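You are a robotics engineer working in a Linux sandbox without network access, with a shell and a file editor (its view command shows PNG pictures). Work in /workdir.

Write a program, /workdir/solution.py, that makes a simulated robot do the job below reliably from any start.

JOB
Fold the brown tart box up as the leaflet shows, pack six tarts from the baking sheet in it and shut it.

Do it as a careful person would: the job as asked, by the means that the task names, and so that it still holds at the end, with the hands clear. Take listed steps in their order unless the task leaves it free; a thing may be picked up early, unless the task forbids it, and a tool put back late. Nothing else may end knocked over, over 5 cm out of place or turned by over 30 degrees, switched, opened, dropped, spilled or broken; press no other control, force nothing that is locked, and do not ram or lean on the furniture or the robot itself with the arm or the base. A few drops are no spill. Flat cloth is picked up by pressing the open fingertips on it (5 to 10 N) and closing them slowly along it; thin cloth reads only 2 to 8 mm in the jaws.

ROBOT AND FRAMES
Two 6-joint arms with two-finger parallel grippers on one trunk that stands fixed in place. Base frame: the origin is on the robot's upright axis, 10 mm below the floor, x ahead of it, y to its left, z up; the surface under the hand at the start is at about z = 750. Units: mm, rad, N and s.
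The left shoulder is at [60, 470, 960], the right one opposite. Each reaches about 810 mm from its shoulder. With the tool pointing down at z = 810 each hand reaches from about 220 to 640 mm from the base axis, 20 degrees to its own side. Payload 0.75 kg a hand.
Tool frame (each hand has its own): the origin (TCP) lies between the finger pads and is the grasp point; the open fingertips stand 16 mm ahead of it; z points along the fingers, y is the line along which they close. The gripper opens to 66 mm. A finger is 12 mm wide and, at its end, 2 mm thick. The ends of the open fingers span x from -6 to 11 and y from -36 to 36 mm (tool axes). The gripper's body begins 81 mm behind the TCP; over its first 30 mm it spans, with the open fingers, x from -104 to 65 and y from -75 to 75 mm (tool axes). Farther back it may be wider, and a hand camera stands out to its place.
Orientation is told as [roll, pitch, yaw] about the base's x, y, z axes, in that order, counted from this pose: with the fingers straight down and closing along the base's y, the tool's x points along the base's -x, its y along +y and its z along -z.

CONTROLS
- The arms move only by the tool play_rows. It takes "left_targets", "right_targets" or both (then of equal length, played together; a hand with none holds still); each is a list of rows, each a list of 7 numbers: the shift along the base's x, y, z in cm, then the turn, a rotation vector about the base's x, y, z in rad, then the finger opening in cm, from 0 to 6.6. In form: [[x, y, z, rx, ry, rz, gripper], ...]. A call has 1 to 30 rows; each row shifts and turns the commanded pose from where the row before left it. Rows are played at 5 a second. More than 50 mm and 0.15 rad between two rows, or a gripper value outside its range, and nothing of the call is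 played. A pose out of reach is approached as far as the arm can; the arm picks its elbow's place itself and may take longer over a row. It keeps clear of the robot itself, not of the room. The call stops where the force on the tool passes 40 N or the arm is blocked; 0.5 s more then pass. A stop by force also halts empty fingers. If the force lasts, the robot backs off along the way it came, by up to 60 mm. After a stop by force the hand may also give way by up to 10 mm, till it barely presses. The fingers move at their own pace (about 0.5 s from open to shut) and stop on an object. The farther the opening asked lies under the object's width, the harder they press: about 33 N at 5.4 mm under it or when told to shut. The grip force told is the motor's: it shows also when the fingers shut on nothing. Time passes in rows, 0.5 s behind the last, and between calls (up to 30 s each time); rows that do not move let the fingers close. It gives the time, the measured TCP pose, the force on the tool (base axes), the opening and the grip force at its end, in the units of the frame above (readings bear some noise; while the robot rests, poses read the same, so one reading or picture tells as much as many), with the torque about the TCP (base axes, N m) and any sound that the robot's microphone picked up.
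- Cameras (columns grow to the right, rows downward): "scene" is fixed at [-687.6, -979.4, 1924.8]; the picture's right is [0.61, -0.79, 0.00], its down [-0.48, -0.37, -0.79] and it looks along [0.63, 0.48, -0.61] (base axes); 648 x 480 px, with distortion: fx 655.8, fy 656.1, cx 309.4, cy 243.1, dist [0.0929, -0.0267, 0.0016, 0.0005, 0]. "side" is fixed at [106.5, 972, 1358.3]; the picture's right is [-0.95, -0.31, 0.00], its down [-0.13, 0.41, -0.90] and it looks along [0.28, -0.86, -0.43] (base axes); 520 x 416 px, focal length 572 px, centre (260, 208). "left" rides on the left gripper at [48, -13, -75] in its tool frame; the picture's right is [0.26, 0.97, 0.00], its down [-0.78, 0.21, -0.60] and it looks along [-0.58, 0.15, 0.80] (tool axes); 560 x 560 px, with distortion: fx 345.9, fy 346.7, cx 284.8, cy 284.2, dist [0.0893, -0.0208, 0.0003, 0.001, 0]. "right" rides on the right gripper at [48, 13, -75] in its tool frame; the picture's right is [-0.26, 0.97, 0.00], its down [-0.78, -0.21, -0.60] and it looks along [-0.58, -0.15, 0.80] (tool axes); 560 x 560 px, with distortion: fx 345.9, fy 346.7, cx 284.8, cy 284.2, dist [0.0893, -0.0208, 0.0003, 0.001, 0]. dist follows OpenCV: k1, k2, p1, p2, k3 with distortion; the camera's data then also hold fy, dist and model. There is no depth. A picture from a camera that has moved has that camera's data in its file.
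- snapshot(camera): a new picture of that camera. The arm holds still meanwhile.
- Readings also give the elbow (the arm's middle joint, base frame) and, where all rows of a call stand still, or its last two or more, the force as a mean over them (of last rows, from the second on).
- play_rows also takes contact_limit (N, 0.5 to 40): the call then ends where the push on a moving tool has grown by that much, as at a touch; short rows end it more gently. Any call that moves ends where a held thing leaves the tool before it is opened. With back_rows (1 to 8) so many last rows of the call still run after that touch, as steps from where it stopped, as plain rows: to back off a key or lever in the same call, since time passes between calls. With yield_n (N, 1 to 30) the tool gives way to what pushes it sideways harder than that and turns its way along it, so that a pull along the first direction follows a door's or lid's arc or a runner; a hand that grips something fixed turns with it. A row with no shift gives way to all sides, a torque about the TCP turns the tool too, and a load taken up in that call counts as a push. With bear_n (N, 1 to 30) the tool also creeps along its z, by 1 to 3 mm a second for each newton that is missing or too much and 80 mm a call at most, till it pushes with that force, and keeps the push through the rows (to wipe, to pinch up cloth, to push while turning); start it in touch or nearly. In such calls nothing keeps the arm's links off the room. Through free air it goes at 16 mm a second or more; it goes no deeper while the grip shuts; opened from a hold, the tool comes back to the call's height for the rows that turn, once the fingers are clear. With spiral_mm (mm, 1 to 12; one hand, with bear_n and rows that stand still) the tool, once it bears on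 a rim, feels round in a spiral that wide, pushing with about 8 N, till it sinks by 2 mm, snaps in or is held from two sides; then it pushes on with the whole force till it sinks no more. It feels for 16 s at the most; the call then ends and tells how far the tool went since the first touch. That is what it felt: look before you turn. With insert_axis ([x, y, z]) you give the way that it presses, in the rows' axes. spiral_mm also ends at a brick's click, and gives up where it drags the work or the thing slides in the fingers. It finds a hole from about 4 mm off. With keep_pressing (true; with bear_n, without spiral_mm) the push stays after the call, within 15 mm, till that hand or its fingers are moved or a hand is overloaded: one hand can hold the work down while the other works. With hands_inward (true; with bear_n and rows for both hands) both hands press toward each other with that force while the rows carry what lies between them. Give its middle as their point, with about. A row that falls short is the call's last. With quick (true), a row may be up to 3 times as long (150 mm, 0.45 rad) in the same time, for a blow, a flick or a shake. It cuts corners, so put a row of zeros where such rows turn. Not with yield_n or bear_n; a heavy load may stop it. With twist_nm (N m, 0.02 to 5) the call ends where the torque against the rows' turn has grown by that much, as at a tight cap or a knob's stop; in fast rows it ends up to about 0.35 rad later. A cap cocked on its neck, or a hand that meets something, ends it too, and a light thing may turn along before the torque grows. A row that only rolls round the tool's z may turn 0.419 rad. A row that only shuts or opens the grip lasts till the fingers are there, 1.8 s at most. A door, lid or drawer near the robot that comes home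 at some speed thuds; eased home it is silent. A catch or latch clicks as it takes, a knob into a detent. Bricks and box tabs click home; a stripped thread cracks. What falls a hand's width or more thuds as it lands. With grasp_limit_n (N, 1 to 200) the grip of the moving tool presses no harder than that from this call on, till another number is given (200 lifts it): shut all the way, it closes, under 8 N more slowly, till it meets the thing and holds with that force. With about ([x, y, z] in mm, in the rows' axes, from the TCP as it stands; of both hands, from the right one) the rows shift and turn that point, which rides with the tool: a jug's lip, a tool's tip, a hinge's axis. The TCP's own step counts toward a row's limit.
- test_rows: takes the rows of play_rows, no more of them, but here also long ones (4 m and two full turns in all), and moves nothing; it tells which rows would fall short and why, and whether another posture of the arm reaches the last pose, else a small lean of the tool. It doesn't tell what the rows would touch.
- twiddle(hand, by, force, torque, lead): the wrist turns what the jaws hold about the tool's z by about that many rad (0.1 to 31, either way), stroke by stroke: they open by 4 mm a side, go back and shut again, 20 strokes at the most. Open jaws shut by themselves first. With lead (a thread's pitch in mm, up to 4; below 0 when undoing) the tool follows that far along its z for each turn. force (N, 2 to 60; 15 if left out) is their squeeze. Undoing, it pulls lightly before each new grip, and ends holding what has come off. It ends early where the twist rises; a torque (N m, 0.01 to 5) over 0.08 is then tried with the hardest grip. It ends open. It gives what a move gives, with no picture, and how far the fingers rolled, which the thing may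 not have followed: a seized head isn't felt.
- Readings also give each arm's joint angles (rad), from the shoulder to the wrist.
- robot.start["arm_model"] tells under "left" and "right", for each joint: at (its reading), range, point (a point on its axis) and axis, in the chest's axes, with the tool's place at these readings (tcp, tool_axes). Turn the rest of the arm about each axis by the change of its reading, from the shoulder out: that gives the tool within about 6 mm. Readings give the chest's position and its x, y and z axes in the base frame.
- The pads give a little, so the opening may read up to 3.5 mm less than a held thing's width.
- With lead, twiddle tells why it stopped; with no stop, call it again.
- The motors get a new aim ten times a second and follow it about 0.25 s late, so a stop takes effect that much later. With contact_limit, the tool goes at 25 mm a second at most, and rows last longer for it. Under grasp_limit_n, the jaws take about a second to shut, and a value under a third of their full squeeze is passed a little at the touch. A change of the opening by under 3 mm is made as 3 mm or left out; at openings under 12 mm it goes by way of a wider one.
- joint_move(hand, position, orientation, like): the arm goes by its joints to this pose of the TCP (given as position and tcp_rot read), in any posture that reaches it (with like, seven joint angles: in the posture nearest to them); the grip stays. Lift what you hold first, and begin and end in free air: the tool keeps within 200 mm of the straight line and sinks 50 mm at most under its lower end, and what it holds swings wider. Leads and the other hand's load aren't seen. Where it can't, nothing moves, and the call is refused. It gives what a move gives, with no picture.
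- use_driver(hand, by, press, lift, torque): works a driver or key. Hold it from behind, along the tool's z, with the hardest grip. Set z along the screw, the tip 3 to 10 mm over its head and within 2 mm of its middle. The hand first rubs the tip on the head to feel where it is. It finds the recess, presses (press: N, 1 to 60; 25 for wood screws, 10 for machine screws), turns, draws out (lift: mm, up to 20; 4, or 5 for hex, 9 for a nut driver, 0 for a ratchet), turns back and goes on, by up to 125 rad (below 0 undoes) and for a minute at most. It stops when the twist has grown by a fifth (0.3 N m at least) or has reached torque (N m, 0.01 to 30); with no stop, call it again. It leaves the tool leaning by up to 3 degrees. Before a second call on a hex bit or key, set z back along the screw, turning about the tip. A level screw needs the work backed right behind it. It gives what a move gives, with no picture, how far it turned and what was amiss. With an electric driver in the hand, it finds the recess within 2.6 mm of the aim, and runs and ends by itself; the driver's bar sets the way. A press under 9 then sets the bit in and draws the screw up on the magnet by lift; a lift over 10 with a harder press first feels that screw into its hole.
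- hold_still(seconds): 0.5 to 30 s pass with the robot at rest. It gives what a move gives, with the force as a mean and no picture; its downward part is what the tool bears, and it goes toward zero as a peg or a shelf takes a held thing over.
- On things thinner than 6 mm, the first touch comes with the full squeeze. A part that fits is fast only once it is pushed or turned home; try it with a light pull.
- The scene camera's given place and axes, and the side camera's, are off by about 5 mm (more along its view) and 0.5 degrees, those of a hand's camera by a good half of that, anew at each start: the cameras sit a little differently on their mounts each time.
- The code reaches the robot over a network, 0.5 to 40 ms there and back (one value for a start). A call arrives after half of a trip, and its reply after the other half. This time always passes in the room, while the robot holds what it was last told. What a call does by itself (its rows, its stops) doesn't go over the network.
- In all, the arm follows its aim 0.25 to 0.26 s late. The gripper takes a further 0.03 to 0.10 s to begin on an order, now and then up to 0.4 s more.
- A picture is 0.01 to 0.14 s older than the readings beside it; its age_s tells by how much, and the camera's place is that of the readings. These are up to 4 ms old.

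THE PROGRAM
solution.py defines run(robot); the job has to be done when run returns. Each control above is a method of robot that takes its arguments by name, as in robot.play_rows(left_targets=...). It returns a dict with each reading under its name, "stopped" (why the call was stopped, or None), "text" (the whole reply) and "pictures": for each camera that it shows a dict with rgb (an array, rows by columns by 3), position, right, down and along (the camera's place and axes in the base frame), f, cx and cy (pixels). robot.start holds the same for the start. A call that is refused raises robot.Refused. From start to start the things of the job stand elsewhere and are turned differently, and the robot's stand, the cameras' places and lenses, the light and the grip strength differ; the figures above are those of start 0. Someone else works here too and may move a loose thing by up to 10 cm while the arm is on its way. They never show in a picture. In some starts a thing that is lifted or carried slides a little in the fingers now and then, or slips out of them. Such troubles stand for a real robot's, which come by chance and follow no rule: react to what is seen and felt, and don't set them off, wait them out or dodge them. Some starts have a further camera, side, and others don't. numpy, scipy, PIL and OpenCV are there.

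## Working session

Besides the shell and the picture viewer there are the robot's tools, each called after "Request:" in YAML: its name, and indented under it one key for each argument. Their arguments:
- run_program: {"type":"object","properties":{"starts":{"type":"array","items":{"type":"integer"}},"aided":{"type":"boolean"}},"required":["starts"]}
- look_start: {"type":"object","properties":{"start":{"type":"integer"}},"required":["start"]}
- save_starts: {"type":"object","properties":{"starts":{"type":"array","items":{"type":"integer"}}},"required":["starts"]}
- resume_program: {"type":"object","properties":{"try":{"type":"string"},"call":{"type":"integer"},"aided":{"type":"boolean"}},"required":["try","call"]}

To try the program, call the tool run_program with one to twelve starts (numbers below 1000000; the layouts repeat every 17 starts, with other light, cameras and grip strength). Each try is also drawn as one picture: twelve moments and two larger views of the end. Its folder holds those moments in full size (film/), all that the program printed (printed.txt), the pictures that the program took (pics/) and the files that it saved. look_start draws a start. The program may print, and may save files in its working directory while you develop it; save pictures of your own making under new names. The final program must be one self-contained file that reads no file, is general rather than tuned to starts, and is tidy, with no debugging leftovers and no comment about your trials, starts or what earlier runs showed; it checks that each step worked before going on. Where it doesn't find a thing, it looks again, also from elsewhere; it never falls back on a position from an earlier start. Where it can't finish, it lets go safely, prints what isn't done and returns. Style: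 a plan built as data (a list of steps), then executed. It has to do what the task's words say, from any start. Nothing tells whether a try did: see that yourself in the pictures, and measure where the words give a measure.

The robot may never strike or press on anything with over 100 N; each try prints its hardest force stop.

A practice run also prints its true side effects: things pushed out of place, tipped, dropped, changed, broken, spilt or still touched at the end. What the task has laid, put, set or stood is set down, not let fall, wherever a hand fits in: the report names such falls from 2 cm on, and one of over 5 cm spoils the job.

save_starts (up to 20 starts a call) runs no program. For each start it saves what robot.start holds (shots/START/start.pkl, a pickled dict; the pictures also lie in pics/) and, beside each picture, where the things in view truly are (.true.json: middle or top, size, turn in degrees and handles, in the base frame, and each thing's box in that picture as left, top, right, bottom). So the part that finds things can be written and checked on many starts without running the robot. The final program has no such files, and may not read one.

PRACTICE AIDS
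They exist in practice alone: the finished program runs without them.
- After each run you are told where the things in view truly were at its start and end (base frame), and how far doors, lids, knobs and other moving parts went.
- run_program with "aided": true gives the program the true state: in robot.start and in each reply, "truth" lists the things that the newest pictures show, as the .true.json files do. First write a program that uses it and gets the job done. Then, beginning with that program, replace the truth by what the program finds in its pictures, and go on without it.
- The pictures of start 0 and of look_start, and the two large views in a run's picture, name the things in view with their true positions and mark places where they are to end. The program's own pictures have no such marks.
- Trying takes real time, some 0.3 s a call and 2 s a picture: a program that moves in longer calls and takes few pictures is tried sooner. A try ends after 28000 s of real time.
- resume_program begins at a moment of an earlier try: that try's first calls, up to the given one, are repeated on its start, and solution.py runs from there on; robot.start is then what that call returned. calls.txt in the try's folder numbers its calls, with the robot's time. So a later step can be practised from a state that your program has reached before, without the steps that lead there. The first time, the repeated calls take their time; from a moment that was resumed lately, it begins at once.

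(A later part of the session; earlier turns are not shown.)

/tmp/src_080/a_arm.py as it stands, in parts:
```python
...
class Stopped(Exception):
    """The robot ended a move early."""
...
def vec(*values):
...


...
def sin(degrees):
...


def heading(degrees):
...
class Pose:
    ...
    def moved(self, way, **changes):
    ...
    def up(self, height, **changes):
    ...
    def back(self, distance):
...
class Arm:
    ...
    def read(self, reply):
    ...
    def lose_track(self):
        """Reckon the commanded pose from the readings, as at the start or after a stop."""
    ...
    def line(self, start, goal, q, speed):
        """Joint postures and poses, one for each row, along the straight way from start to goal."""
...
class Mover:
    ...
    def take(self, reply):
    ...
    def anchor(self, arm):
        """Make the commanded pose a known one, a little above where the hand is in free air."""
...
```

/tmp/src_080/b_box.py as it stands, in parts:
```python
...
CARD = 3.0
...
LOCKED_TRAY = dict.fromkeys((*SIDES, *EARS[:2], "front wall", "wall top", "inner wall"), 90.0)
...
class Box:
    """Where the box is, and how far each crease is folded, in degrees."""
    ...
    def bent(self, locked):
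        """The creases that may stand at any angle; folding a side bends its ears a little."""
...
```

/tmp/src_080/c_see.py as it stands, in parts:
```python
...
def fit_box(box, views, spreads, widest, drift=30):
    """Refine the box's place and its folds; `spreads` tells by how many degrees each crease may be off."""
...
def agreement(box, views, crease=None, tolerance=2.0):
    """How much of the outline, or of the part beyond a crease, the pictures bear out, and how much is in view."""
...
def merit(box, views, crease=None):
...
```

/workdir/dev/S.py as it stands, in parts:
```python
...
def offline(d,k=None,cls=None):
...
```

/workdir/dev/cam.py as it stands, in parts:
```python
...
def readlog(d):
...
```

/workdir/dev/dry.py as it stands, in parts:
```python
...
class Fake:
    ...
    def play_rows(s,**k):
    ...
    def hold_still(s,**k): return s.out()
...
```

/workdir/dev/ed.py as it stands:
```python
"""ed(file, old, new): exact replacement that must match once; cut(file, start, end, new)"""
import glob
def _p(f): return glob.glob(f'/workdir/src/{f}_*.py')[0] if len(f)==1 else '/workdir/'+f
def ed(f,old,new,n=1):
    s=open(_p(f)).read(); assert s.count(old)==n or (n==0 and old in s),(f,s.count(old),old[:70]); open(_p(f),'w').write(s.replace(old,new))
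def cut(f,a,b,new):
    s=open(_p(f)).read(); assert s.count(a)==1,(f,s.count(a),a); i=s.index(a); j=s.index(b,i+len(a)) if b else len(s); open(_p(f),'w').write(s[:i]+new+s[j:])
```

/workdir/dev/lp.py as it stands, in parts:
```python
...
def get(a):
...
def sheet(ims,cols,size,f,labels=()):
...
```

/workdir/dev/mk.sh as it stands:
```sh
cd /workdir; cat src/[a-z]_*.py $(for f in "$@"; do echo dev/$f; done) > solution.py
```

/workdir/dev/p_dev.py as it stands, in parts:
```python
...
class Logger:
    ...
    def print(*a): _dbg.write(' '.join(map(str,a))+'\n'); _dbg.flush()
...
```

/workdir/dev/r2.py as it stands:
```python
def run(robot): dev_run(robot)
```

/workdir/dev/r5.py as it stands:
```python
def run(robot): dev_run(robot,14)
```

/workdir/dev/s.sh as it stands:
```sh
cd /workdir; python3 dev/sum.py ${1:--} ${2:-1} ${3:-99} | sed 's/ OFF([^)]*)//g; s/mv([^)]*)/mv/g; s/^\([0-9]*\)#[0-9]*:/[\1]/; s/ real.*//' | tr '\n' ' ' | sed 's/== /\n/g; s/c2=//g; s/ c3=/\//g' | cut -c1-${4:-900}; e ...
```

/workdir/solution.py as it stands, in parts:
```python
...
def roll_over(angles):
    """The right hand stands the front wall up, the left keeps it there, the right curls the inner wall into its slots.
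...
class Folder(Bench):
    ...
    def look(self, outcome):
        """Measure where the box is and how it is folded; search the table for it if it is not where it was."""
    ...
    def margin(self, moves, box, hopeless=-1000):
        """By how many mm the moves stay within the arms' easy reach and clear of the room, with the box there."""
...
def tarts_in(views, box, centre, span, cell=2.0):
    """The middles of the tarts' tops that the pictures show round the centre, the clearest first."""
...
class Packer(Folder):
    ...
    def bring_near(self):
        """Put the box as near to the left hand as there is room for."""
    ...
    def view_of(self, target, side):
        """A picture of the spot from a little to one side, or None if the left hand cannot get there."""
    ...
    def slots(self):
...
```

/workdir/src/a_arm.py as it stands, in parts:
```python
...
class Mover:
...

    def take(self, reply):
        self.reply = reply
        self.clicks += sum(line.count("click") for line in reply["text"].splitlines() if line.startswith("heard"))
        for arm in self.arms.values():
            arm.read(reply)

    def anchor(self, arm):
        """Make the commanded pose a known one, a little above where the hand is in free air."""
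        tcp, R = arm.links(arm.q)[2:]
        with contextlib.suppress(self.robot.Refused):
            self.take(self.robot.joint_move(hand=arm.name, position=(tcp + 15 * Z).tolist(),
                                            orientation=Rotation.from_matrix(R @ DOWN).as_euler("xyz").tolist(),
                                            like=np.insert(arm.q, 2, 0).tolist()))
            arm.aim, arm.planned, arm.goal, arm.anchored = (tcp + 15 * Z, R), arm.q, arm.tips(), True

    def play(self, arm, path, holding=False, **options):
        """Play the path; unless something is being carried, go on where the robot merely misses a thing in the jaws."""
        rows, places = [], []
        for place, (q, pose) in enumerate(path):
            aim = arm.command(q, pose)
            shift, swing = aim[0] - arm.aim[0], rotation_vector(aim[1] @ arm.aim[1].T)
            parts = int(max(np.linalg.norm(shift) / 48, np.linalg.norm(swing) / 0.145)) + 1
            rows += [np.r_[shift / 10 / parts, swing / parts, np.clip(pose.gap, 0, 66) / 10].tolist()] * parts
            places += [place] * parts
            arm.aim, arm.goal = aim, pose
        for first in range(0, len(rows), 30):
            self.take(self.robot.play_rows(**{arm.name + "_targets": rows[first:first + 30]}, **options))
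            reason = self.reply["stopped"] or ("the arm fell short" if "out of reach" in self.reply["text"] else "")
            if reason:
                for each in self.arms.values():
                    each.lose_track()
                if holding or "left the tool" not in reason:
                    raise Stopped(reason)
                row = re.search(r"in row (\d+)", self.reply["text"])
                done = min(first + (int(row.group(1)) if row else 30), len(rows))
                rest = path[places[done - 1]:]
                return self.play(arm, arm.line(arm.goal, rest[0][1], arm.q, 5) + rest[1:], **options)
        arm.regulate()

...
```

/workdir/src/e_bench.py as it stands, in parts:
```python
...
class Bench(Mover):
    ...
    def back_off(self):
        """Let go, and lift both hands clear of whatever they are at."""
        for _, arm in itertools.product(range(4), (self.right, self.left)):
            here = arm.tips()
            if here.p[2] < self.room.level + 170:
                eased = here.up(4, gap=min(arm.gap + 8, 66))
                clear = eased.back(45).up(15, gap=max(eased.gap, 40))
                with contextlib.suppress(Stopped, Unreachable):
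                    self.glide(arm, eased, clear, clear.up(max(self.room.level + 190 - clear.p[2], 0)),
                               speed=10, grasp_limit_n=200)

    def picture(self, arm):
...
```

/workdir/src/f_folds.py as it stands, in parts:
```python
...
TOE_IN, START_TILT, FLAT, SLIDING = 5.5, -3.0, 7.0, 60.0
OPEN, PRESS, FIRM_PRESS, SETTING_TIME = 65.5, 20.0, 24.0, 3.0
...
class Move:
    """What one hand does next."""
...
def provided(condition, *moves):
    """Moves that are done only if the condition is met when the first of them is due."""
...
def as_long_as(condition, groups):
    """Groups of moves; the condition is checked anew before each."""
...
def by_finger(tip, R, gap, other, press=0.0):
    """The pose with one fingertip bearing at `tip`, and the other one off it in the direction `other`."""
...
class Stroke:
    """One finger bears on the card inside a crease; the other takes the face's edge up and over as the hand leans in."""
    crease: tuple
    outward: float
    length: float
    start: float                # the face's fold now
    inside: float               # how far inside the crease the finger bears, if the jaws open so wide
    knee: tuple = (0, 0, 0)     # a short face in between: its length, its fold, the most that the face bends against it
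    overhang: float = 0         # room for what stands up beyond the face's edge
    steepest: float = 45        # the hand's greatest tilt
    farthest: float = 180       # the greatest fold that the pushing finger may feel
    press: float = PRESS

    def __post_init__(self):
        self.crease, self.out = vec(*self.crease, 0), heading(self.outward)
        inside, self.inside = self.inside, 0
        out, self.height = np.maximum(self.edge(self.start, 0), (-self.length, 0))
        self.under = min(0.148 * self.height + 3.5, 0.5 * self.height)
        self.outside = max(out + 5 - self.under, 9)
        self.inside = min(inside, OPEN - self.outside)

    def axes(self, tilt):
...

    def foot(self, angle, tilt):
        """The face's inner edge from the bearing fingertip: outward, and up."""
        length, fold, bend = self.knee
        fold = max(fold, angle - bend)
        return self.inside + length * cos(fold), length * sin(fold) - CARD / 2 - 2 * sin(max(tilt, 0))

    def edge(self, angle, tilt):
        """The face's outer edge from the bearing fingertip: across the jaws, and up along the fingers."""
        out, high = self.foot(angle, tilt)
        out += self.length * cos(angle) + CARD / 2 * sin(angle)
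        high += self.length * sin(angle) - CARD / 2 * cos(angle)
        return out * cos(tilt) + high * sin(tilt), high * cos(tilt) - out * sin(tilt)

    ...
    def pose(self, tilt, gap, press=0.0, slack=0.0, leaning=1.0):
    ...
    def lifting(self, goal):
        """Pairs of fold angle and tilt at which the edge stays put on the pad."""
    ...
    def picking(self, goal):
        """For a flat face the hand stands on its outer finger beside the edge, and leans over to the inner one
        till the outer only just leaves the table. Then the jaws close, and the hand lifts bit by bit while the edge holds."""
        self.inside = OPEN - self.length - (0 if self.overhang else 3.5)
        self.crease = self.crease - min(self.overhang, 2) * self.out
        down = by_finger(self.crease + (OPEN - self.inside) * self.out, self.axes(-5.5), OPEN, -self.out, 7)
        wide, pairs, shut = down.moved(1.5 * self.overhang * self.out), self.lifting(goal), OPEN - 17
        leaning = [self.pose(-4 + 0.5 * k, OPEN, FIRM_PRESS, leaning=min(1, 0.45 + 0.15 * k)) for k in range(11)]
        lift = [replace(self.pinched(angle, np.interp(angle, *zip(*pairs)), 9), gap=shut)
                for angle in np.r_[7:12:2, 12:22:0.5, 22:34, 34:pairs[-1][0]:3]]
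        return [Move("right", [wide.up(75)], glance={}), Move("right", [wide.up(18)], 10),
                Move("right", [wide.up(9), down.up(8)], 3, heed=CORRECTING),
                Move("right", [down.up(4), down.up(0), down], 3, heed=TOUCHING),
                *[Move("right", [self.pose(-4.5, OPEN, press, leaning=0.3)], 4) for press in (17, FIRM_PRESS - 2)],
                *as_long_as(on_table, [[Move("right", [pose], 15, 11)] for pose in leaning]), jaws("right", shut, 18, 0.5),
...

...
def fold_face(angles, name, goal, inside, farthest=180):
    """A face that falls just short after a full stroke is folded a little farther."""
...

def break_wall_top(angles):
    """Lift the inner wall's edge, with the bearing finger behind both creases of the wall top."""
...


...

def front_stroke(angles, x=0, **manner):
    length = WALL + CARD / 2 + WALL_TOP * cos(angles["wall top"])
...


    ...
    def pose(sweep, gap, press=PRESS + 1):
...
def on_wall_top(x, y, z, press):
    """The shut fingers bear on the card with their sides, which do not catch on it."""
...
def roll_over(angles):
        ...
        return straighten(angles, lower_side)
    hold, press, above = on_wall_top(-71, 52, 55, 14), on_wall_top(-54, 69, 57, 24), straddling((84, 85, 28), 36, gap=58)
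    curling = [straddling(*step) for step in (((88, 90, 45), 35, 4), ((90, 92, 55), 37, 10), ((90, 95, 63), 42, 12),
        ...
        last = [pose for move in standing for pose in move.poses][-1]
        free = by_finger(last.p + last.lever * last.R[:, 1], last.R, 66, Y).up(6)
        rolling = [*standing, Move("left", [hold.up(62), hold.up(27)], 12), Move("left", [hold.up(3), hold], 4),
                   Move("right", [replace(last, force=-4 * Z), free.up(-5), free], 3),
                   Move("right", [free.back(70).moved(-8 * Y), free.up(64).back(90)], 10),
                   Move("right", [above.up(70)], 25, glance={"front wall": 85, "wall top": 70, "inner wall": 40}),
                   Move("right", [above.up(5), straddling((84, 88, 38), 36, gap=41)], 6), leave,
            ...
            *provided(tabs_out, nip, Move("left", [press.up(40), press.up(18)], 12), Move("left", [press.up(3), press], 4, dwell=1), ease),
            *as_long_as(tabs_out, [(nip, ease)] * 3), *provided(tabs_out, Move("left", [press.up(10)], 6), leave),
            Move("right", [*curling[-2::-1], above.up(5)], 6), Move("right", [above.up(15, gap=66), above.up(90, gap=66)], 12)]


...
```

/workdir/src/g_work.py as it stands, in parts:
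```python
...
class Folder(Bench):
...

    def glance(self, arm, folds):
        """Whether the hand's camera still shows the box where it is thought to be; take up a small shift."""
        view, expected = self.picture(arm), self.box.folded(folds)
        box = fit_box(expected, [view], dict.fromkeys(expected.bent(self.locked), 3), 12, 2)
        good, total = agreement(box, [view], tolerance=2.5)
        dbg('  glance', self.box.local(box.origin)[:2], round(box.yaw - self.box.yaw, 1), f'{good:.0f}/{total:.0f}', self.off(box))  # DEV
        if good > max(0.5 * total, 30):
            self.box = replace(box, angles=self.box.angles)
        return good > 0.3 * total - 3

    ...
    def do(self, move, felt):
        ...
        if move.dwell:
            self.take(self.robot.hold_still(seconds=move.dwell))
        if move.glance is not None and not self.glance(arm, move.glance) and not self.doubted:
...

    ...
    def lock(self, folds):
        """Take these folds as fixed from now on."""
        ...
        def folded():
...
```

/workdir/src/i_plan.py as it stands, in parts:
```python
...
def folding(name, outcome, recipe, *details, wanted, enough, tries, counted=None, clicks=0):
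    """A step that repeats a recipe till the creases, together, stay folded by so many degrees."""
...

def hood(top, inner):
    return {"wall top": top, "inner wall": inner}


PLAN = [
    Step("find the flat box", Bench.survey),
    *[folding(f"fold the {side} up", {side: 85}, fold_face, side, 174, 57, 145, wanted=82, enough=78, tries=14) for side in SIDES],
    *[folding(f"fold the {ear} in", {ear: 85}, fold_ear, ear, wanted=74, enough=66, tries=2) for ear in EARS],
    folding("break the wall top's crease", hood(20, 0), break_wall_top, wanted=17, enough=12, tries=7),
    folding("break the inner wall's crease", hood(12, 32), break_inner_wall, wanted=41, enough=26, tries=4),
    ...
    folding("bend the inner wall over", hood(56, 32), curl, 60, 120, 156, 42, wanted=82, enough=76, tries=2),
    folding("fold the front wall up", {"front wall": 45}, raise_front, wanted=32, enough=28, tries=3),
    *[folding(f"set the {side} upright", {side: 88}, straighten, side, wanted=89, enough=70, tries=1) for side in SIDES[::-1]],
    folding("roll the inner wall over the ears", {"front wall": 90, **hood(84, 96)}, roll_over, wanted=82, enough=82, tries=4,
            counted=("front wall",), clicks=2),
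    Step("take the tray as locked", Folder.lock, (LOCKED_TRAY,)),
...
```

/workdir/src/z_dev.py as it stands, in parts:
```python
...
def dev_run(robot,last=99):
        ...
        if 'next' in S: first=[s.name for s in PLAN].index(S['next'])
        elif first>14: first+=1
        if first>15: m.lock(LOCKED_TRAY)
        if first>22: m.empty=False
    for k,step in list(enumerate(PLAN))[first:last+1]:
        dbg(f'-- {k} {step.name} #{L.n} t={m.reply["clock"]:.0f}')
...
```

```bash
cd /workdir/dev && rm -rf /tmp/src_081 && cp -r ../src /tmp/src_081 && python3 - <<'EOF'
from ed import *
# stops in any call
cut('a','    def take(self, reply):','    def anchor(self','''    def take(self, reply):
        """Note the readings and the sounds; give the reason why the call was cut short, if it was."""
        self.reply = reply
        self.clicks += sum(line.count("click") for line in reply["text"].splitlines() if line.startswith("heard"))
        reason = reply.get("stopped") or ("the arm fell short" if "out of reach" in reply["text"] else "")
        for arm in self.arms.values():
            arm.read(reply)
            if reason:
                arm.lose_track()
        return reason

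    def wait(self, seconds):
        if reason := self.take(self.robot.hold_still(seconds=seconds)):
            raise Stopped(reason)

''')
ed('a','''            self.take(self.robot.play_rows(**{arm.name + "_targets": rows[first:first + 30]}, **options))
            reason = self.reply["stopped"] or ("the arm fell short" if "out of reach" in self.reply["text"] else "")
            if reason:
                for each in self.arms.values():
                    each.lose_track()
''','''            if reason := self.take(self.robot.play_rows(**{arm.name + "_targets": rows[first:first + 30]}, **options)):
''')
ed('g','self.take(self.robot.hold_still(seconds=move.dwell))','self.wait(move.dwell)')
ed('e','''                clear = eased.back(45).up(15, gap=max(eased.gap, 40))
''','''                clear, arm.anchored = eased.back(45).up(15, gap=max(eased.gap, 40)), False
''')
# glance
cut('g','    def glance(self','        good, total = agreement(box, [view], tol','''    def glance(self, arm, folds):
        """Whether the hand's camera still shows the box near where it is thought to be; take up the shift."""
        view, expected = self.picture(arm), self.box.folded(folds)
        box = fit_box(expected, [view], dict.fromkeys(expected.bent(self.locked), 3), 12, 2)
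        for shift, swing in ((0, 0), (10, 0), (-10, 0), (8, 6), (-8, -6)):
            start = Box(expected.origin + shift * heading(expected.yaw + 90), expected.yaw + swing, expected.angles)
            other = fit_box(start, [view], dict.fromkeys(expected.bent(self.locked), 5), 30, 10)
            box = other if merit(other, [view]) > max(merit(box, [view]), 5) + 15 else box
''')
# strokes
ed('f','''    inside: float               # how far inside the crease the finger bears, if the jaws open so wide
    knee: tuple = (0, 0, 0)     # a short face in between: its length, its fold, the most that the face bends against it
''','''    stance: float               # how far inside the crease the finger bears, if the jaws open so wide
''')
ed('f','''        self.crease, self.out = vec(*self.crease, 0), heading(self.outward)
        inside, self.inside = self.inside, 0
''','''        self.crease, self.out, self.inside = vec(*self.crease, 0), heading(self.outward), 0
''')
ed('f','self.inside = min(inside, OPEN - self.outside)','self.inside = min(self.stance, OPEN - self.outside)')
cut('f','    def foot(self','    def edge(self','''    def foot(self, tilt):
        """The face's inner edge from the bearing fingertip: outward, and up."""
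        return self.inside, -CARD / 2 - 2 * sin(max(tilt, 0))

''')
ed('f','self.foot(angle, tilt)','self.foot(tilt)',2)
cut('f','        self.inside = OPEN - self.length - (0','        lift = [','''        span = self.length + (0 if self.overhang else 3.5)
        opening = min(self.stance + span, OPEN)
        self.inside, self.crease, lean = opening - span, self.crease - min(self.overhang, 2) * self.out, OPEN / opening
        down = by_finger(self.crease + span * self.out, self.axes(-5.5 * lean), opening, -self.out, 7)
        wide, pairs, shut = down.moved(1.5 * self.overhang * self.out), self.lifting(goal), opening - 17
        leaning = [self.pose((0.5 * k - 4) * lean, opening, FIRM_PRESS, leaning=min(1, 0.45 + 0.15 * k)) for k in range(11)]
''')
ed('f','self.pose(-4.5, OPEN, press','self.pose(-4.5 * lean, opening, press')
cut('f','def break_wall_top','def front_stroke','''def bend_inner_wall(angles):
    """Till the inner wall's crease has given, the bearing finger keeps the narrow wall top flat."""
    return fold_face(angles, "inner wall", 149, 1.5 if angles["inner wall"] < FLAT else 48)


''')
ed('f','''        free = by_finger(last.p + last.lever * last.R[:, 1], last.R, 66, Y).up(6)
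''','''        free = by_finger(last.p + last.lever * last.R[:, 1] - 8 * Y, last.R, 66, Y).up(5)
''')
ed('f','free.up(-5), free], 3)','free.up(-3), free], 3)')
ed('f','[free.back(70).moved(-8 * Y), free.up(64).back(90)]','[free.back(70), free.up(64).back(90)]')
ed('f','glance={"front wall": 85, "wall top": 70, "inner wall": 40}','glance={"front wall": 86, "inner wall": 120 - angles["wall top"]}')
ed('f','on_wall_top(-54, 69, 57, 24)','on_wall_top(-54, 64, 58, 24)')
ed('f','''            *as_long_as(tabs_out, [(nip, ease)] * 3), *provided(tabs_out, Move("left", [press.up(10)], 6), leave),
''','''            *as_long_as(tabs_out, [(nip, Move("left", [replace(press, force=-force * Z)], 4), ease) for force in np.linspace(24, 30, 9)]),
            *provided(tabs_out, Move("left", [press.up(10)], 6), leave),
''')
cut('i','def hood','PLAN = [','')
cut('i','''    folding("break the wall top's''','    folding("fold the front wall up"','''    folding("bend the inner wall up", {"inner wall": 80}, bend_inner_wall, wanted=75, enough=71, tries=12),
''')
ed('i','{"front wall": 90, **hood(84, 96)}, roll_over, wanted=82, enough=82, tries=4,\n            counted','{"front wall": 90, "wall top": 80, "inner wall": 100}, roll_over,\n            wanted=82, enough=82, tries=6, counted')
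ed('z','''        elif first>14: first+=1
        if first>15: m.lock(LOCKED_TRAY)
        if first>22: m.empty=False
''','''        names=[s.name for s in PLAN[:first]]
        if 'take the tray as locked' in names: m.lock(LOCKED_TRAY)
        if 'pack six tarts' in names: m.empty=False
''')
EOF
cat ../src/h_tarts.py; cat sum.py
```

```text
# ---------------------------------------------------------------- the tarts

TART_RADIUS, TART_TOP, TART_GRIP, BOX_HEIGHT, CARRYING_HEIGHT = 27.0, 25.0, 3.0, 55.0, 64.0
SLOTS = np.array([(x, y, TART_TOP - 2) for y in (-34, 26) for x in (59, -59, 0)])


def likeness_to_tart(view, grid, cell, in_box):
    """How clearly, on most sides, the picture shows a tart round each point of the grid: in the box by its bright rim,
    elsewhere by being more orange than its surroundings."""
    red, green, blue = cv2.split(view.rgb)
    ridges = cv2.dilate(cv2.morphologyEx(np.log(green + 20), cv2.MORPH_TOPHAT, np.ones((7, 7))), np.ones((3, 3)))
    seen, orange, ridges = view.sample(grid, (red - blue) / (red + blue + 60), ridges)
    seen = cv2.erode(np.float32(seen & (unit(view.eye - grid)[..., 2] > 0.5)), np.ones((5, 5)))
    orange = cv2.GaussianBlur(orange, (0, 0), 1.2 / cell)

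    def rings(image, *radii):
        return np.array([[cv2.warpAffine(image, np.c_[np.eye(2), -radius / cell * heading(way)[:2]], image.shape[::-1])
                          for way in np.arange(0, 360, 22.5)] for radius in radii])

    sides = np.where(in_box, 0.6 * (rings(ridges, 22.5, 25).max(0) - rings(ridges, 12, 15).mean(0)),
                     rings(orange, 18.5, 21.5).max(0) - rings(orange, 27, 31).min(0))
    in_view = rings(seen, 18, 31).min(0) > 0.99
    return np.where(in_view.sum(0) >= 13, np.sort(np.where(in_view, sides, 1), 0)[1:7].mean(0), np.nan)


def tarts_in(views, box, centre, span, cell=2.0):
    """The middles of the tarts' tops that the pictures show round the centre, the clearest first."""
    steps = np.arange(-span, span + 1, cell)
    grid = vec(*centre[:2], box.origin[2] + TART_TOP) + np.stack(np.meshgrid(steps, steps, 0, indexing="ij"), -1)[:, :, 0]
    local = box.local(grid)
    in_box, on_card = within_walls(local) > 16, (np.abs(local + 110 * Y) < (125, 215, 100)).all(-1)
    maps = np.reshape([likeness_to_tart(view, grid, cell, in_box) for view in views], (-1, *in_box.shape))
    likeness, tarts = np.nansum(maps, 0) / np.maximum(np.isfinite(maps).sum(0), 1) * (in_box | ~on_card), []
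    SCORES.clear()  # DEV
    while likeness.max() > 0.065:
        peak = grid[np.unravel_index(likeness.argmax(), likeness.shape)]
        near = np.linalg.norm(grid - peak, axis=-1) < 40
        tarts.append(np.average(grid[near], 0, np.maximum(likeness[near] - 0.7 * likeness.max(), 0)))
        SCORES.append(likeness.max())  # DEV
        likeness[near] = 0
    return np.reshape(tarts, (-1, 3))
SCORES = []  # DEV


def tart_grip(top, yaw, tilt, gap):
    R = tool(yaw, tilt, yaw)
    return Pose(top + (11 - abs(tilt) / 15) * R[:, 2], R, gap)


def within_walls(points):
    """How far points in the box's frame lie inside its walls."""
    return np.minimum(105 - np.abs(points[..., 0]), 75 - np.abs(points[..., 1] + 1.5))


def packing_and_shutting(angles, tilt):
    """The moves that decide where the box has to stand, if the hand may lean so far to reach its back row."""
    grips = [tart_grip(slot, -60 if slot[0] >= 0 else -85, tilt if slot[1] < 0 else tilt - 16, 60) for slot in SLOTS]
    return [Move("left", [pose]) for grip in grips for pose in (grip, grip.up(CARRYING_HEIGHT))] + shut_lid(angles)


class Packer(Folder):
    """Finds the tarts and sets them in the box with the left hand."""

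    def bring_near(self):
        """Put the box as near to the left hand as there is room for."""
        for tilt in (22, 28, 34, 40):
            with contextlib.suppress(Failed):
                self.prepare(lambda angles: packing_and_shutting(angles, tilt))
                return self.park(self.right)
        raise Failed("the left hand cannot reach into the box")

    def view_of(self, target, side):
        """A picture of the spot from a little to one side, or None if the left hand cannot get there."""
        way = target - self.left.shoulder
        yaw = np.degrees(np.arctan2(way[1], way[0])) + 15 * side
        poses = [aimed(target + 190 * Z - short * heading(yaw) + 40 * side * heading(yaw - 90), target, yaw)
                 for short in range(50, 300, 30)]
        return next(self.views_from(self.left, [pose for pose in poses if self.comfortable(self.left, pose)][:2]), None)

    def packed_tarts(self, set_down):
        """The tarts in the box; one that was set down there and is not made out is taken to be at its slot."""
        views = list(filter(None, [self.view_of(self.box.origin, side) for side in (-1, 1)]))
        if not self.glance(self.left, {}):
            self.look({})
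            self.bring_near()
            views = list(filter(None, [self.view_of(self.box.origin, side) for side in (-1, 1)]))
        tarts = tarts_in(views, self.box, self.box.origin, 150)
        tarts = tarts[within_walls(self.box.local(tarts)) > 0]
        self.report_tarts(tarts)  # DEV
        slots = self.slots()[sorted(set_down)]
        unseen = slots[cdist(slots, tarts).min(1, initial=1000) > 35]
        return np.r_[tarts, unseen[:max(len(set_down) - len(tarts), 0)]]

    def loose_tarts(self, tried):
        """The tarts outside the box: look at the sheet, and farther round till one is seen that has not been tried."""
        sheet = self.room.grid[self.room.from_sheet < 0].mean(0)
        between, views = (sheet + self.box.origin) / 2, []
        for targets in ([sheet] * 2, [sheet + 110 * heading(way) for way in (-90, 0, 90, 180)],
                        [between + 170 * heading(way) for way in (0, 180)]):
            views += filter(None, map(self.view_of, targets, itertools.cycle((-1, 1))))
            tarts = tarts_in(views, self.box, between, 400)
            tarts = tarts[np.minimum(self.room.at(self.room.from_edge, tarts), self.room.at(self.room.from_leaflet, tarts)) > 12]
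            dbg('  loose', len(tarts), *[f'{x*100:.0f}' for x in SCORES])  # DEV
            if (cdist(tarts, tried) > 15).all(1).any():
                break
        return tarts

    def slots(self):
        return self.box.origin + SLOTS @ turn(Z, self.box.yaw).T

    def fit_of(self, grip, others):
        """How much room, up to 5 mm, the left hand has in this grip on a tart."""
        try:
            postures = [self.left.solve(pose, USUAL_POSTURE) for pose in (grip, grip.up(CARRYING_HEIGHT))]
        except Unreachable:
            return -1000
        points = grip.p + np.r_[HAND_BODY, finger(grip.gap, 1, step=4), finger(grip.gap, -1, step=4)] @ grip.R.T
        local = self.box.local(points)
        walls = within_walls(local) if within_walls(self.box.local(grip.p)) > 0 else -10 - within_walls(local)
        beside = cdist(points[:, :2], others[:, :2]).min(1, initial=1000) - TART_RADIUS
        return min(5, *[self.left.ease(q) / 4 for q in postures], self.clearance(self.left, postures[0], grip.gap, 0),
                   np.maximum(walls, local[:, 2] - BOX_HEIGHT).min() + 5, np.maximum(beside, local[:, 2] - TART_TOP).min())

    def grips(self, tart, slot, others):
        """The hand's yaw at the tart and at the slot, and the tilt that it keeps on the way."""
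        options = []
        for tilt in range(-6, 43, 3):
            fits, yaws = zip(*[max((self.fit_of(tart_grip(top, yaw, tilt, gap), others) - abs(yaw + 50) / 100, yaw)
                                   for yaw in range(-140, 41, 10)) for top, gap in ((tart, 66), (slot, 61))])
            options.append((min(fits) - abs(tilt) / 10, *yaws, tilt))
        fit, *angles = max(options)
        dbg('  grips', tart[:2].round(), round(fit), angles)  # DEV
        if fit < -8:
            raise Unreachable
        return angles

    def lower(self, pose, move):
        """Bring the hand down to the pose, making up for what it is off on the way."""
        move(pose.up(26), 7)
        move(pose.moved(np.clip(self.left.goal.p - self.left.tips().p, -6, 6)), 4)

    def carry(self, pose, speed):
        """Move the tart in the jaws; a stop ends that only if the tart is gone or the stop comes again."""
        for _ in range(3):
            with contextlib.suppress(Stopped):
                self.left.goal = replace(self.left.goal, gap=0)
                self.glide(self.left, replace(pose, gap=0), speed=speed, holding=True, grasp_limit_n=TART_GRIP)
                if self.left.gap > TART_RADIUS:
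                    return
            if self.left.gap < TART_RADIUS:
                break
        raise Stopped("the tart cannot be carried on")

    def transfer(self, tart, slot, others):
        """Take a tart, after a look from close by, and set it down at the slot."""
        arm, (first_yaw, last_yaw, tilt) = self.left, self.grips(tart, slot, others)
        self.travel(arm, tart_grip(tart, first_yaw, tilt, 66).back(75 - tilt / 3).up(0.7 * tilt))
        seen = [each for each in tarts_in([self.picture(arm)], self.box, tart, 70, 1) if np.linalg.norm(each - tart) < 20]
        if not seen:
            raise Stopped("the tart is not where it was")
        tart = seen[0]
        self.lower(tart_grip(tart, first_yaw, tilt, 66), lambda pose, speed: self.glide(arm, pose, speed=speed))
        held = (tart - arm.tips().p) @ arm.goal.R * (1, 0, 1)
        self.carry(arm.goal, 40)
        self.take(self.robot.hold_still(seconds=1))
        dbg('  held', tart[:2].round(), held.round(), 'gap', arm.gap, arm.grip, f'{SCORES[-1]:.2f}')  # DEV
        self.empty, way = False, []
        for top, yaw in zip(np.linspace(tart, slot, 40), np.linspace(first_yaw, last_yaw, 40)):
            R = tool(yaw, tilt, yaw)
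            way.append(Pose(top - R @ held, R, 0))
        outside = [pose for pose in way if within_walls(self.box.local(pose.p)) < -50][-1:]
        for pose in (way[0].up(32), *[pose.up(height) for pose in outside for height in (32, CARRYING_HEIGHT)]):
            self.carry(pose, 12)
        if not outside:
            self.carry(way[0].up(CARRYING_HEIGHT), 12)
        self.carry(way[-1].up(CARRYING_HEIGHT), 12)
        self.lower(way[-1], self.carry)
        dbg('  set', self.box.local(arm.tips().p + arm.tips().R @ held).round(), 'gap', arm.gap, arm.grip)  # DEV
        free = replace(arm.goal, gap=min(arm.gap + 10, 66))
        self.glide(arm, free, free, speed=40)
        self.glide(arm, free.up(20), free.up(CARRYING_HEIGHT), speed=6)

    def pack(self):
        """Set tarts in the free slots, those that lie astray in the box first, till all six are in their places."""
        self.bring_near()
        set_down, tried = set(), np.empty((0, 3))
        for _ in range(18):
            tarts = self.packed_tarts(set_down)
            waiting = np.flatnonzero((cdist(tarts, self.slots()).min(1) > 16) & (cdist(tarts, tried) > 10).all(1))
            if not len(waiting):
                if len(tarts) >= len(SLOTS):
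                    return
                loose = self.loose_tarts(tried)
                waiting, tarts = np.argsort((cdist(loose, tried) < 15).sum(1), kind="stable"), np.r_[loose, tarts]
            for number in waiting[:1]:
                others, tried = np.delete(tarts, number, 0), np.r_[tried, tarts[[number]]]
                space = cdist(self.slots(), others).min(1, initial=2 * TART_RADIUS - 6)
                try:
                    if space.max() > 2 * TART_RADIUS - 14:
                        self.transfer(tarts[number], self.slots()[space.argmax()], others)
                        set_down.add(space.argmax())
                except (Stopped, Unreachable) as why:
                    dbg('  !! tart:', repr(why))  # DEV
                    self.back_off()
        raise Failed("not all six tarts are seen in the box")
"""sum.py [NNN] [from [to]]: one line per step"""
import sys,glob,re,os
n=sys.argv[1] if len(sys.argv)>1 and sys.argv[1]!='-' else sorted(os.listdir('/workdir/runs'))[-1][:3]
lo=int(sys.argv[2]) if len(sys.argv)>2 else 0; hi=int(sys.argv[3]) if len(sys.argv)>3 else 99
for d in sorted(glob.glob(f'/workdir/runs/{n}*')):
    print('==',d[14:]); out=[]; k=-1
    for l in open(d+'/dbg.txt'):
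        l=re.sub(r' +',' ',l.strip())
        if m:=re.match(r'-- (\d+) .* #(\d+) t=(\d+)',l):
            k=int(m[1])
            if lo<=k<=hi: out.append(f'\n{k}#{m[2]}:')
            continue
        if not lo<=k<=hi and not l.startswith(('end','FAILED')): continue
        if m:=re.match(r'#(\d+) look \[(.*?)\] (-?\d+) (\d+)/(\d+) ?(?:off \[ ?(\S+) (\S+) ?\] (\S+))?(.*)',l):
            s=m[9].strip(); s=re.sub(r'(\w+)=(-?\d+)\((-?\d+)\)',lambda x:f'{x[1]}={x[3]}' if abs(int(x[2])-int(x[3]))<4 else x[0],s)
            if k>14: s=re.sub(r' ?c[23]=\S+','',s).strip()
            if m[6] and (max(abs(float(m[6])),abs(float(m[7])))>7.5 or abs(float(m[8]))>1.5): s+=f' OFF({m[6]},{m[7]},{m[8]})'
            if int(m[4])<.65*int(m[5]): s+=f' {m[4]}/{m[5]}'
            out.append(s+';')
        elif l.startswith('glance'):
            m=re.search(r'(\d+)/(\d+)',l)
            if int(m[1])<.3*int(m[2])-3: out.append('gl'+m[0])
        elif m:=re.match(r'place (\S+) -> (\S+) \[ ?(\S+) (\S+) ?\] (\S+) (\w+)',l): out.append(f'mv({m[1]}>{m[2]} {float(m[3]):.0f},{float(m[4]):.0f},{m[5]})' if m[6]=='True' else f'stay({m[1]})')
        elif 'TEXT' in l:
            m=re.search(r'(\d+(?:\.\d)?) N',l); c=l.split()[0]
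            if 'left the tool' in l: continue
            out.append(f'{c}!{m[1]}N' if m and 'stop' in l else f'{c} '+l.split('TEXT')[1].strip()[:40])
        elif m:=re.match(r'#\d+ tarts (\d+)',l): out.append('T'+m[1])
        elif l.startswith(('grips','held','set [','loose')): continue
        elif l.startswith('!! tart'): out.append('TART:'+l[18:50])
        elif l.startswith('!!'): out.append('BACK' if 'force' in l else 'BACK'+l[20:45])
        else: out.append(l)
    print(' '.join(out).strip())
```

```bash
cd /workdir && for s in 21 22 25 31 37; do echo == $s; sed -n '/^-- 22/,/^-- 23/p' runs/081_start$s/det.txt | grep -E "^   in|!!|tarts|TEXT" | sed 's/  */ /g; s/\. / /g; s/\.\]/]/g; s/\[ /[/g' | cut -c1-230 | tail -${N:-9}; done
```

```text
== 21
 in [-59 -37] [63 -39] | 20 18 13 | true (62,-38,14) (-60,-37,14)
#1718 tarts 3
 in [-61 -37] [63 -39] [1 -33] | 24 19 14 13 | true (62,-38,14) (-62,-36,14) (0,-32,14)
#1747 tarts 4
 in [-61 -37] [63 -39] [58 27] [1 -34] | 23 18 18 15 14 | true (63,-39,14) (-61,-36,14) (1,-33,14) (58,28,14)
#1776 tarts 5
 in [-61 -36] [58 27] [63 -39] [-56 25] [1 -33] | 23 19 18 16 15 13 | true (63,-39,14) (-61,-36,14) (1,-33,14) (58,28,14) (-56,27,14)
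#1817 tarts 6
 in [-61 -37] [-56 25] [-0 25] [58 27] [63 -40] [0 -34] | 26 21 20 19 19 15 | true (63,-38,14) (-61,-36,14) (1,-33,14) (58,28,14) (-56,27,14) (-0,26,14)
== 22
 in [63 -39] | 12 | true (63,-40,13) (-62,-39,13)
#1846 tarts 2
 in [63 -39] [7 -36] | 13 10 | true (63,-40,13) (-62,-39,13) (7,-37,13)
#1875 tarts 3
 in [61 25] [62 -39] [7 -36] | 16 12 10 | true (63,-40,13) (-62,-39,13) (7,-37,13) (62,25,13)
#1904 tarts 5
 in [61 26] [-65 -35] [-56 29] [62 -38] [7 -36] | 17 13 13 13 10 | true (63,-40,13) (-62,-39,13) (7,-37,13) (62,25,13) (-56,28,13)
#1945 tarts 5
 in [-56 28] [3 28] [62 25] [62 -39] [7 -36] | 18 16 16 13 11 | true (63,-40,13) (-62,-39,13) (7,-37,13) (62,25,13) (-56,28,13) (3,28,13)
== 25
#1618 tarts 3
 in [56 31] [2 -34] [61 -40] | 18 18 17 14 9 | true (61,-41,14) (-60,-40,14) (2,-35,14) (56,31,14)
#1647 tarts 4
 in [57 31] [2 -34] [-61 26] [61 -40] | 19 18 17 16 8 | true (61,-41,14) (-60,-41,14) (3,-36,14) (57,31,14) (-62,25,14)
#1676 tarts 6
 in [-0 24] [-62 25] [56 31] [1 -34] [60 -40] [-35 -9] | 22 21 19 18 15 9 8 | true (61,-41,14) (-61,-41,14) (2,-36,14) (56,31,14) (-63,25,14) (0,23,14)
 !! tart: Stopped('the tart is not where it was')
#1688 tarts 6
 in [-1 24] [-63 25] [55 31] [2 -34] [60 -40] [-35 -9] | 22 21 19 19 16 8 8 | true (61,-41,14) (-61,-41,14) (2,-36,14) (56,31,14) (-63,25,14) (0,23,14)
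== 31
 in [59 -38] | 16 | true (59,-38,14) (-61,-34,14)
#1956 tarts 2
 in [59 -38] [3 -36] | 16 10 | true (59,-38,14) (-61,-34,14) (3,-36,14)
#1985 tarts 3
 in [59 -38] [59 27] [4 -36] | 16 14 11 | true (59,-38,14) (-61,-34,14) (3,-36,14) (59,27,14)
#2014 tarts 4
 in [61 -38] [59 27] [-61 28] [4 -36] | 17 13 12 11 | true (60,-38,14) (-61,-34,14) (3,-36,14) (59,27,14) (-62,28,14)
#2055 tarts 5
 in [61 -38] [-62 28] [59 27] [0 27] [4 -37] | 17 15 13 11 11 | true (60,-38,14) (-61,-34,14) (3,-36,14) (59,27,14) (-62,28,14) (0,26,14)
== 37
 !! tart: Stopped('the tart cannot be carried on')
#1902 tarts 2
 in [61 -38] [0 -32] | 15 11 | true (61,-38,14) (-58,-33,14) (0,-33,14)
#1931 tarts 4
 in [-57 -32] [59 24] [61 -38] [0 -32] | 23 17 16 12 | true (61,-38,14) (-58,-33,14) (0,-33,14) (59,25,14)
#1960 tarts 5
 in [-58 -31] [61 -38] [59 24] [-59 27] [0 -32] | 20 17 17 12 11 | true (61,-38,14) (-58,-33,14) (0,-33,14) (59,25,14) (-60,26,14)
#2001 tarts 6
 in [-57 -34] [-60 27] [59 24] [-1 25] [60 -38] [-0 -32] | 26 19 18 16 16 12 | true (61,-38,14) (-58,-33,14) (0,-33,14) (59,25,14) (-60,26,14) (-1,24,14)
```

```bash
cd /workdir/dev && python3 - <<'EOF'
from S import *
ims=[];lab=[]
for st,n in ((31,2055),(25,1676),(22,1945)):
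    L=readlog(f'081_start{st}')
    ks=[i for i in range(n-8,n+1) if L[i][0]=='snapshot'][:2]
    ims+=[pic(L[i][2]['pictures']['left'])['rgb'] for i in ks]; lab+=[f'{st}:{i}' for i in ks]
    del L
sheet(ims,3,400,'/tmp/a.png',lab)
EOF
grep -B6 -A2 "cannot be carried" ../runs/081_start37/det.txt | cut -c1-170
```

```text
  set [  0. -33.  22.] gap 43.8 2.2
  glance [-0.5  0.1] 0.1 238/275 off [-1. -5.] -0
#1881 tarts 3
   in [ 61. -38.] [  0. -32.] [-58. -29.] | 17 12 10 | true (61,-38,14) (-58,-33,14) (0,-33,14)
  loose 2 24 15
  grips [500. 202.] 3 [-50, -50, 6]
  !! tart: Stopped('the tart cannot be carried on')
  glance [ 0.  -0.3] -0.1 238/276 off [-1. -5.] -0
#1902 tarts 2
```

View /tmp/a.png

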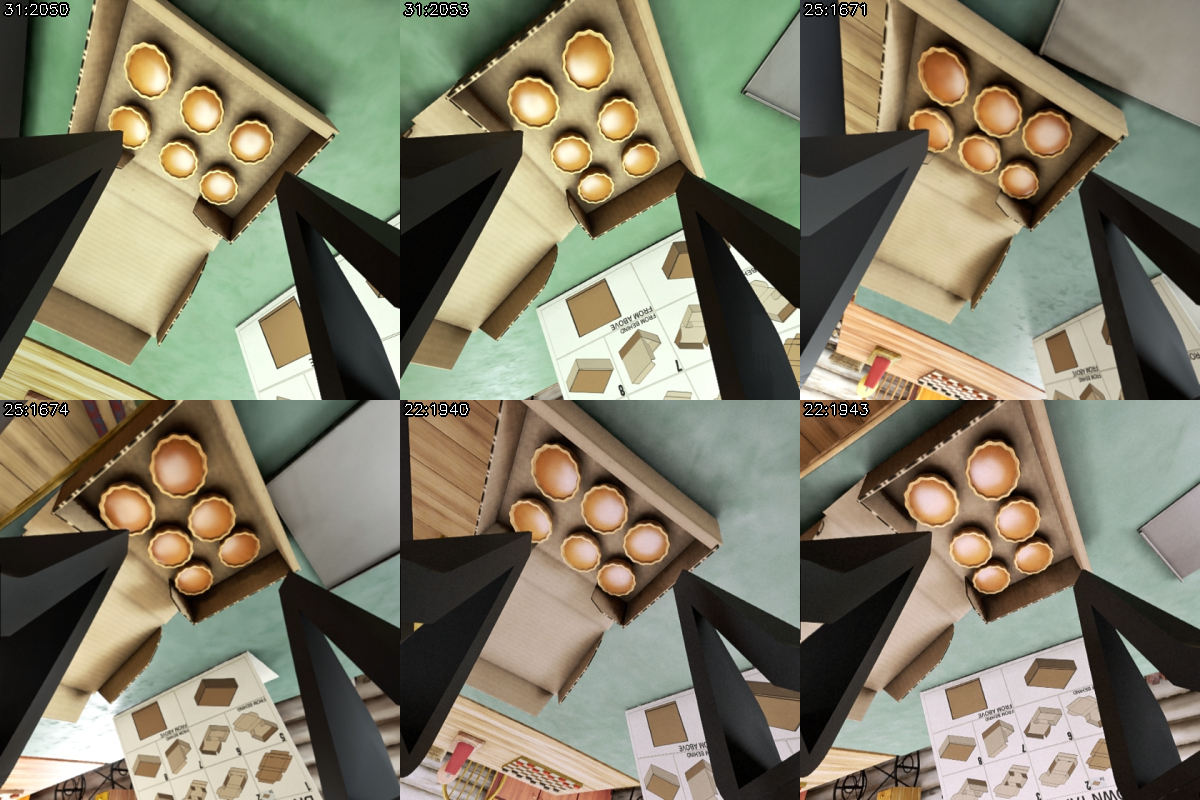

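```bash
cd /workdir/dev && python3 - <<'EOF'
from S import *
L=readlog('081_start37')
for i in range(1886,1899):
    n,kw,o=L[i]
    print(i,n,len(kw.get('left_targets',[])),o.get('left_position'),o.get('left_finger_gap'),o.get('left_gripper_force'),o.get('stopped'),[(t['centre'],t['tilt']) for t in o.get('truth',[]) if t['name']=='tart' and t['centre'][1]>100])
EOF
```

```text
1886 hold_still 0 [407.4, 187.0, 938.6] 66.0 0.2 None [([500.0, 131.0, 746.0], 0), ([500.0, 206.0, 746.0], 0), ([423.0, 132.0, 746.0], 0)]
1887 snapshot 0 None None None None [([500.0, 131.0, 746.0], 0), ([500.0, 206.0, 746.0], 0), ([423.0, 132.0, 746.0], 0)]
1888 play_rows 8 [493.1, 211.2, 839.5] 66.0 0.1 None [([500.0, 131.0, 746.0], 0), ([500.0, 206.0, 746.0], 0), ([423.0, 132.0, 746.0], 0)]
1889 hold_still 0 [493.0, 211.1, 839.4] 66.0 0.0 None [([500.0, 131.0, 746.0], 0), ([500.0, 206.0, 746.0], 0), ([423.0, 132.0, 746.0], 0)]
1890 snapshot 0 None None None None [([500.0, 131.0, 746.0], 0), ([500.0, 206.0, 746.0], 0), ([423.0, 132.0, 746.0], 0)]
1891 play_rows 8 [499.0, 204.3, 789.4] 66.0 0.0 None [([500.0, 131.0, 746.0], 0), ([440.0, 264.0, 746.0], 0), ([423.0, 132.0, 746.0], 0)]
1892 play_rows 7 [499.2, 203.9, 762.3] 66.0 0.0 None [([500.0, 131.0, 746.0], 0), ([440.0, 264.0, 746.0], 0), ([423.0, 132.0, 746.0], 0)]
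1893 play_rows 1 [499.3, 203.9, 761.2] 0.0 7.1 None [([500.0, 131.0, 746.0], 0), ([440.0, 264.0, 746.0], 0), ([423.0, 132.0, 746.0], 0)]
1894 play_rows 19 [497.4, 210.1, 935.9] 40.5 0.0 None [([500.0, 131.0, 746.0], 0), ([440.0, 264.0, 746.0], 0), ([423.0, 132.0, 746.0], 0)]
1895 play_rows 8 [380.7, 35.4, 937.0] 66.0 0.0 None [([500.0, 131.0, 746.0], 0), ([440.0, 264.0, 746.0], 0), ([423.0, 132.0, 746.0], 0)]
1896 hold_still 0 [380.8, 35.3, 937.2] 66.0 0.0 None [([500.0, 131.0, 746.0], 0), ([440.0, 264.0, 746.0], 0), ([423.0, 132.0, 746.0], 0)]
1897 snapshot 0 None None None None [([500.0, 131.0, 746.0], 0), ([440.0, 264.0, 746.0], 0), ([423.0, 132.0, 746.0], 0)]
1898 play_rows 8 [287.4, -21.9, 941.3] 66.0 0.1 None [([500.0, 131.0, 746.0], 0), ([440.0, 264.0, 746.0], 0), ([423.0, 132.0, 746.0], 0)]
```

```bash
cd /workdir/dev && python3 - <<'EOF'
from ed import *
cut('h','    def packed_tarts','        tarts = tarts_in(views, self.box, self.box.origin','''    def views_of_box(self):
        return list(filter(None, [self.view_of(self.slots()[1], -1), self.view_of(self.box.origin, 1)]))

    def packed_tarts(self, set_down):
        """The tarts in the box; one that was set down there and is not made out is taken to be at its slot."""
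        views = self.views_of_box()
        if not self.glance(self.left, {}):
            self.look({})
            self.bring_near()
            views = self.views_of_box()
''')
ed('dev/sum.py','k>14','k>11')
ed('dev/r5.py','14','11')
EOF
python3 - <<'EOF'
from S import *
print([ (k,s.name) for k,s in enumerate(PLAN)][6:14])
m=offline('081_start21',7)
for c3 in (0,4,9,25,44,60,74):
    A={**m.box.angles,'inner wall':c3}; mv=bend_inner_wall(A)
    print(c3,len(mv),round(m.margin(mv,m.box)),[(p.p[1:].round().tolist(),round(p.gap)) for x in mv for p in x.poses[-1:]][-9:-2])
A={**A,'front wall':48,'inner wall':79,'far side':88,'near side':88}; mv=roll_over(A); print(len(mv))
EOF
cd ..; sh dev/mk.sh r2.py; python3 -c "import ast;ast.parse(open('solution.py').read())"
```

```text
[(6, 'fold the near back ear in'), (7, 'bend the inner wall up'), (8, 'fold the front wall up'), (9, 'set the near side upright'), (10, 'set the far side upright'), (11, 'roll the inner wall over the ears'), (12, 'take the tray as locked'), (13, 'fold the far wing up')]
0 61 -1000 [([159.0, 15.0], 35), ([159.0, 15.0], 35), ([159.0, 15.0], 35), ([158.0, 16.0], 35), ([157.0, 17.0], 35), ([156.0, 18.0], 35), ([156.0, 19.0], 35)]
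4 62 -1000 [([159.0, 13.0], 35), ([159.0, 14.0], 35), ([159.0, 15.0], 35), ([158.0, 16.0], 35), ([157.0, 17.0], 35), ([156.0, 18.0], 35), ([156.0, 19.0], 35)]
9 8 4 [([159.0, 76.0], 66), ([159.0, 8.0], 66), ([156.0, 1.0], 66), ([155.0, 1.0], 60), ([143.0, 21.0], 42)]
25 8 9 [([155.0, 76.0], 66), ([155.0, 10.0], 66), ([149.0, 1.0], 66), ([148.0, 1.0], 62), ([132.0, 17.0], 39)]
44 16 20 [([128.0, 18.0], 50), ([123.0, 20.0], 45), ([120.0, 17.0], 36), ([117.0, 14.0], 27), ([114.0, 11.0], 21), ([113.0, 11.0], 18), ([113.0, 10.0], 16)]
60 15 25 [([123.0, 17.0], 64), ([119.0, 20.0], 58), ([114.0, 19.0], 50), ([110.0, 17.0], 41), ([107.0, 15.0], 33), ([105.0, 13.0], 27), ([104.0, 11.0], 24)]
74 14 25 [([119.0, 8.0], 57), ([117.0, 15.0], 56), ([112.0, 19.0], 51), ([108.0, 17.0], 42), ([105.0, 15.0], 36), ([103.0, 13.0], 29), ([102.0, 11.0], 26)]
59
```

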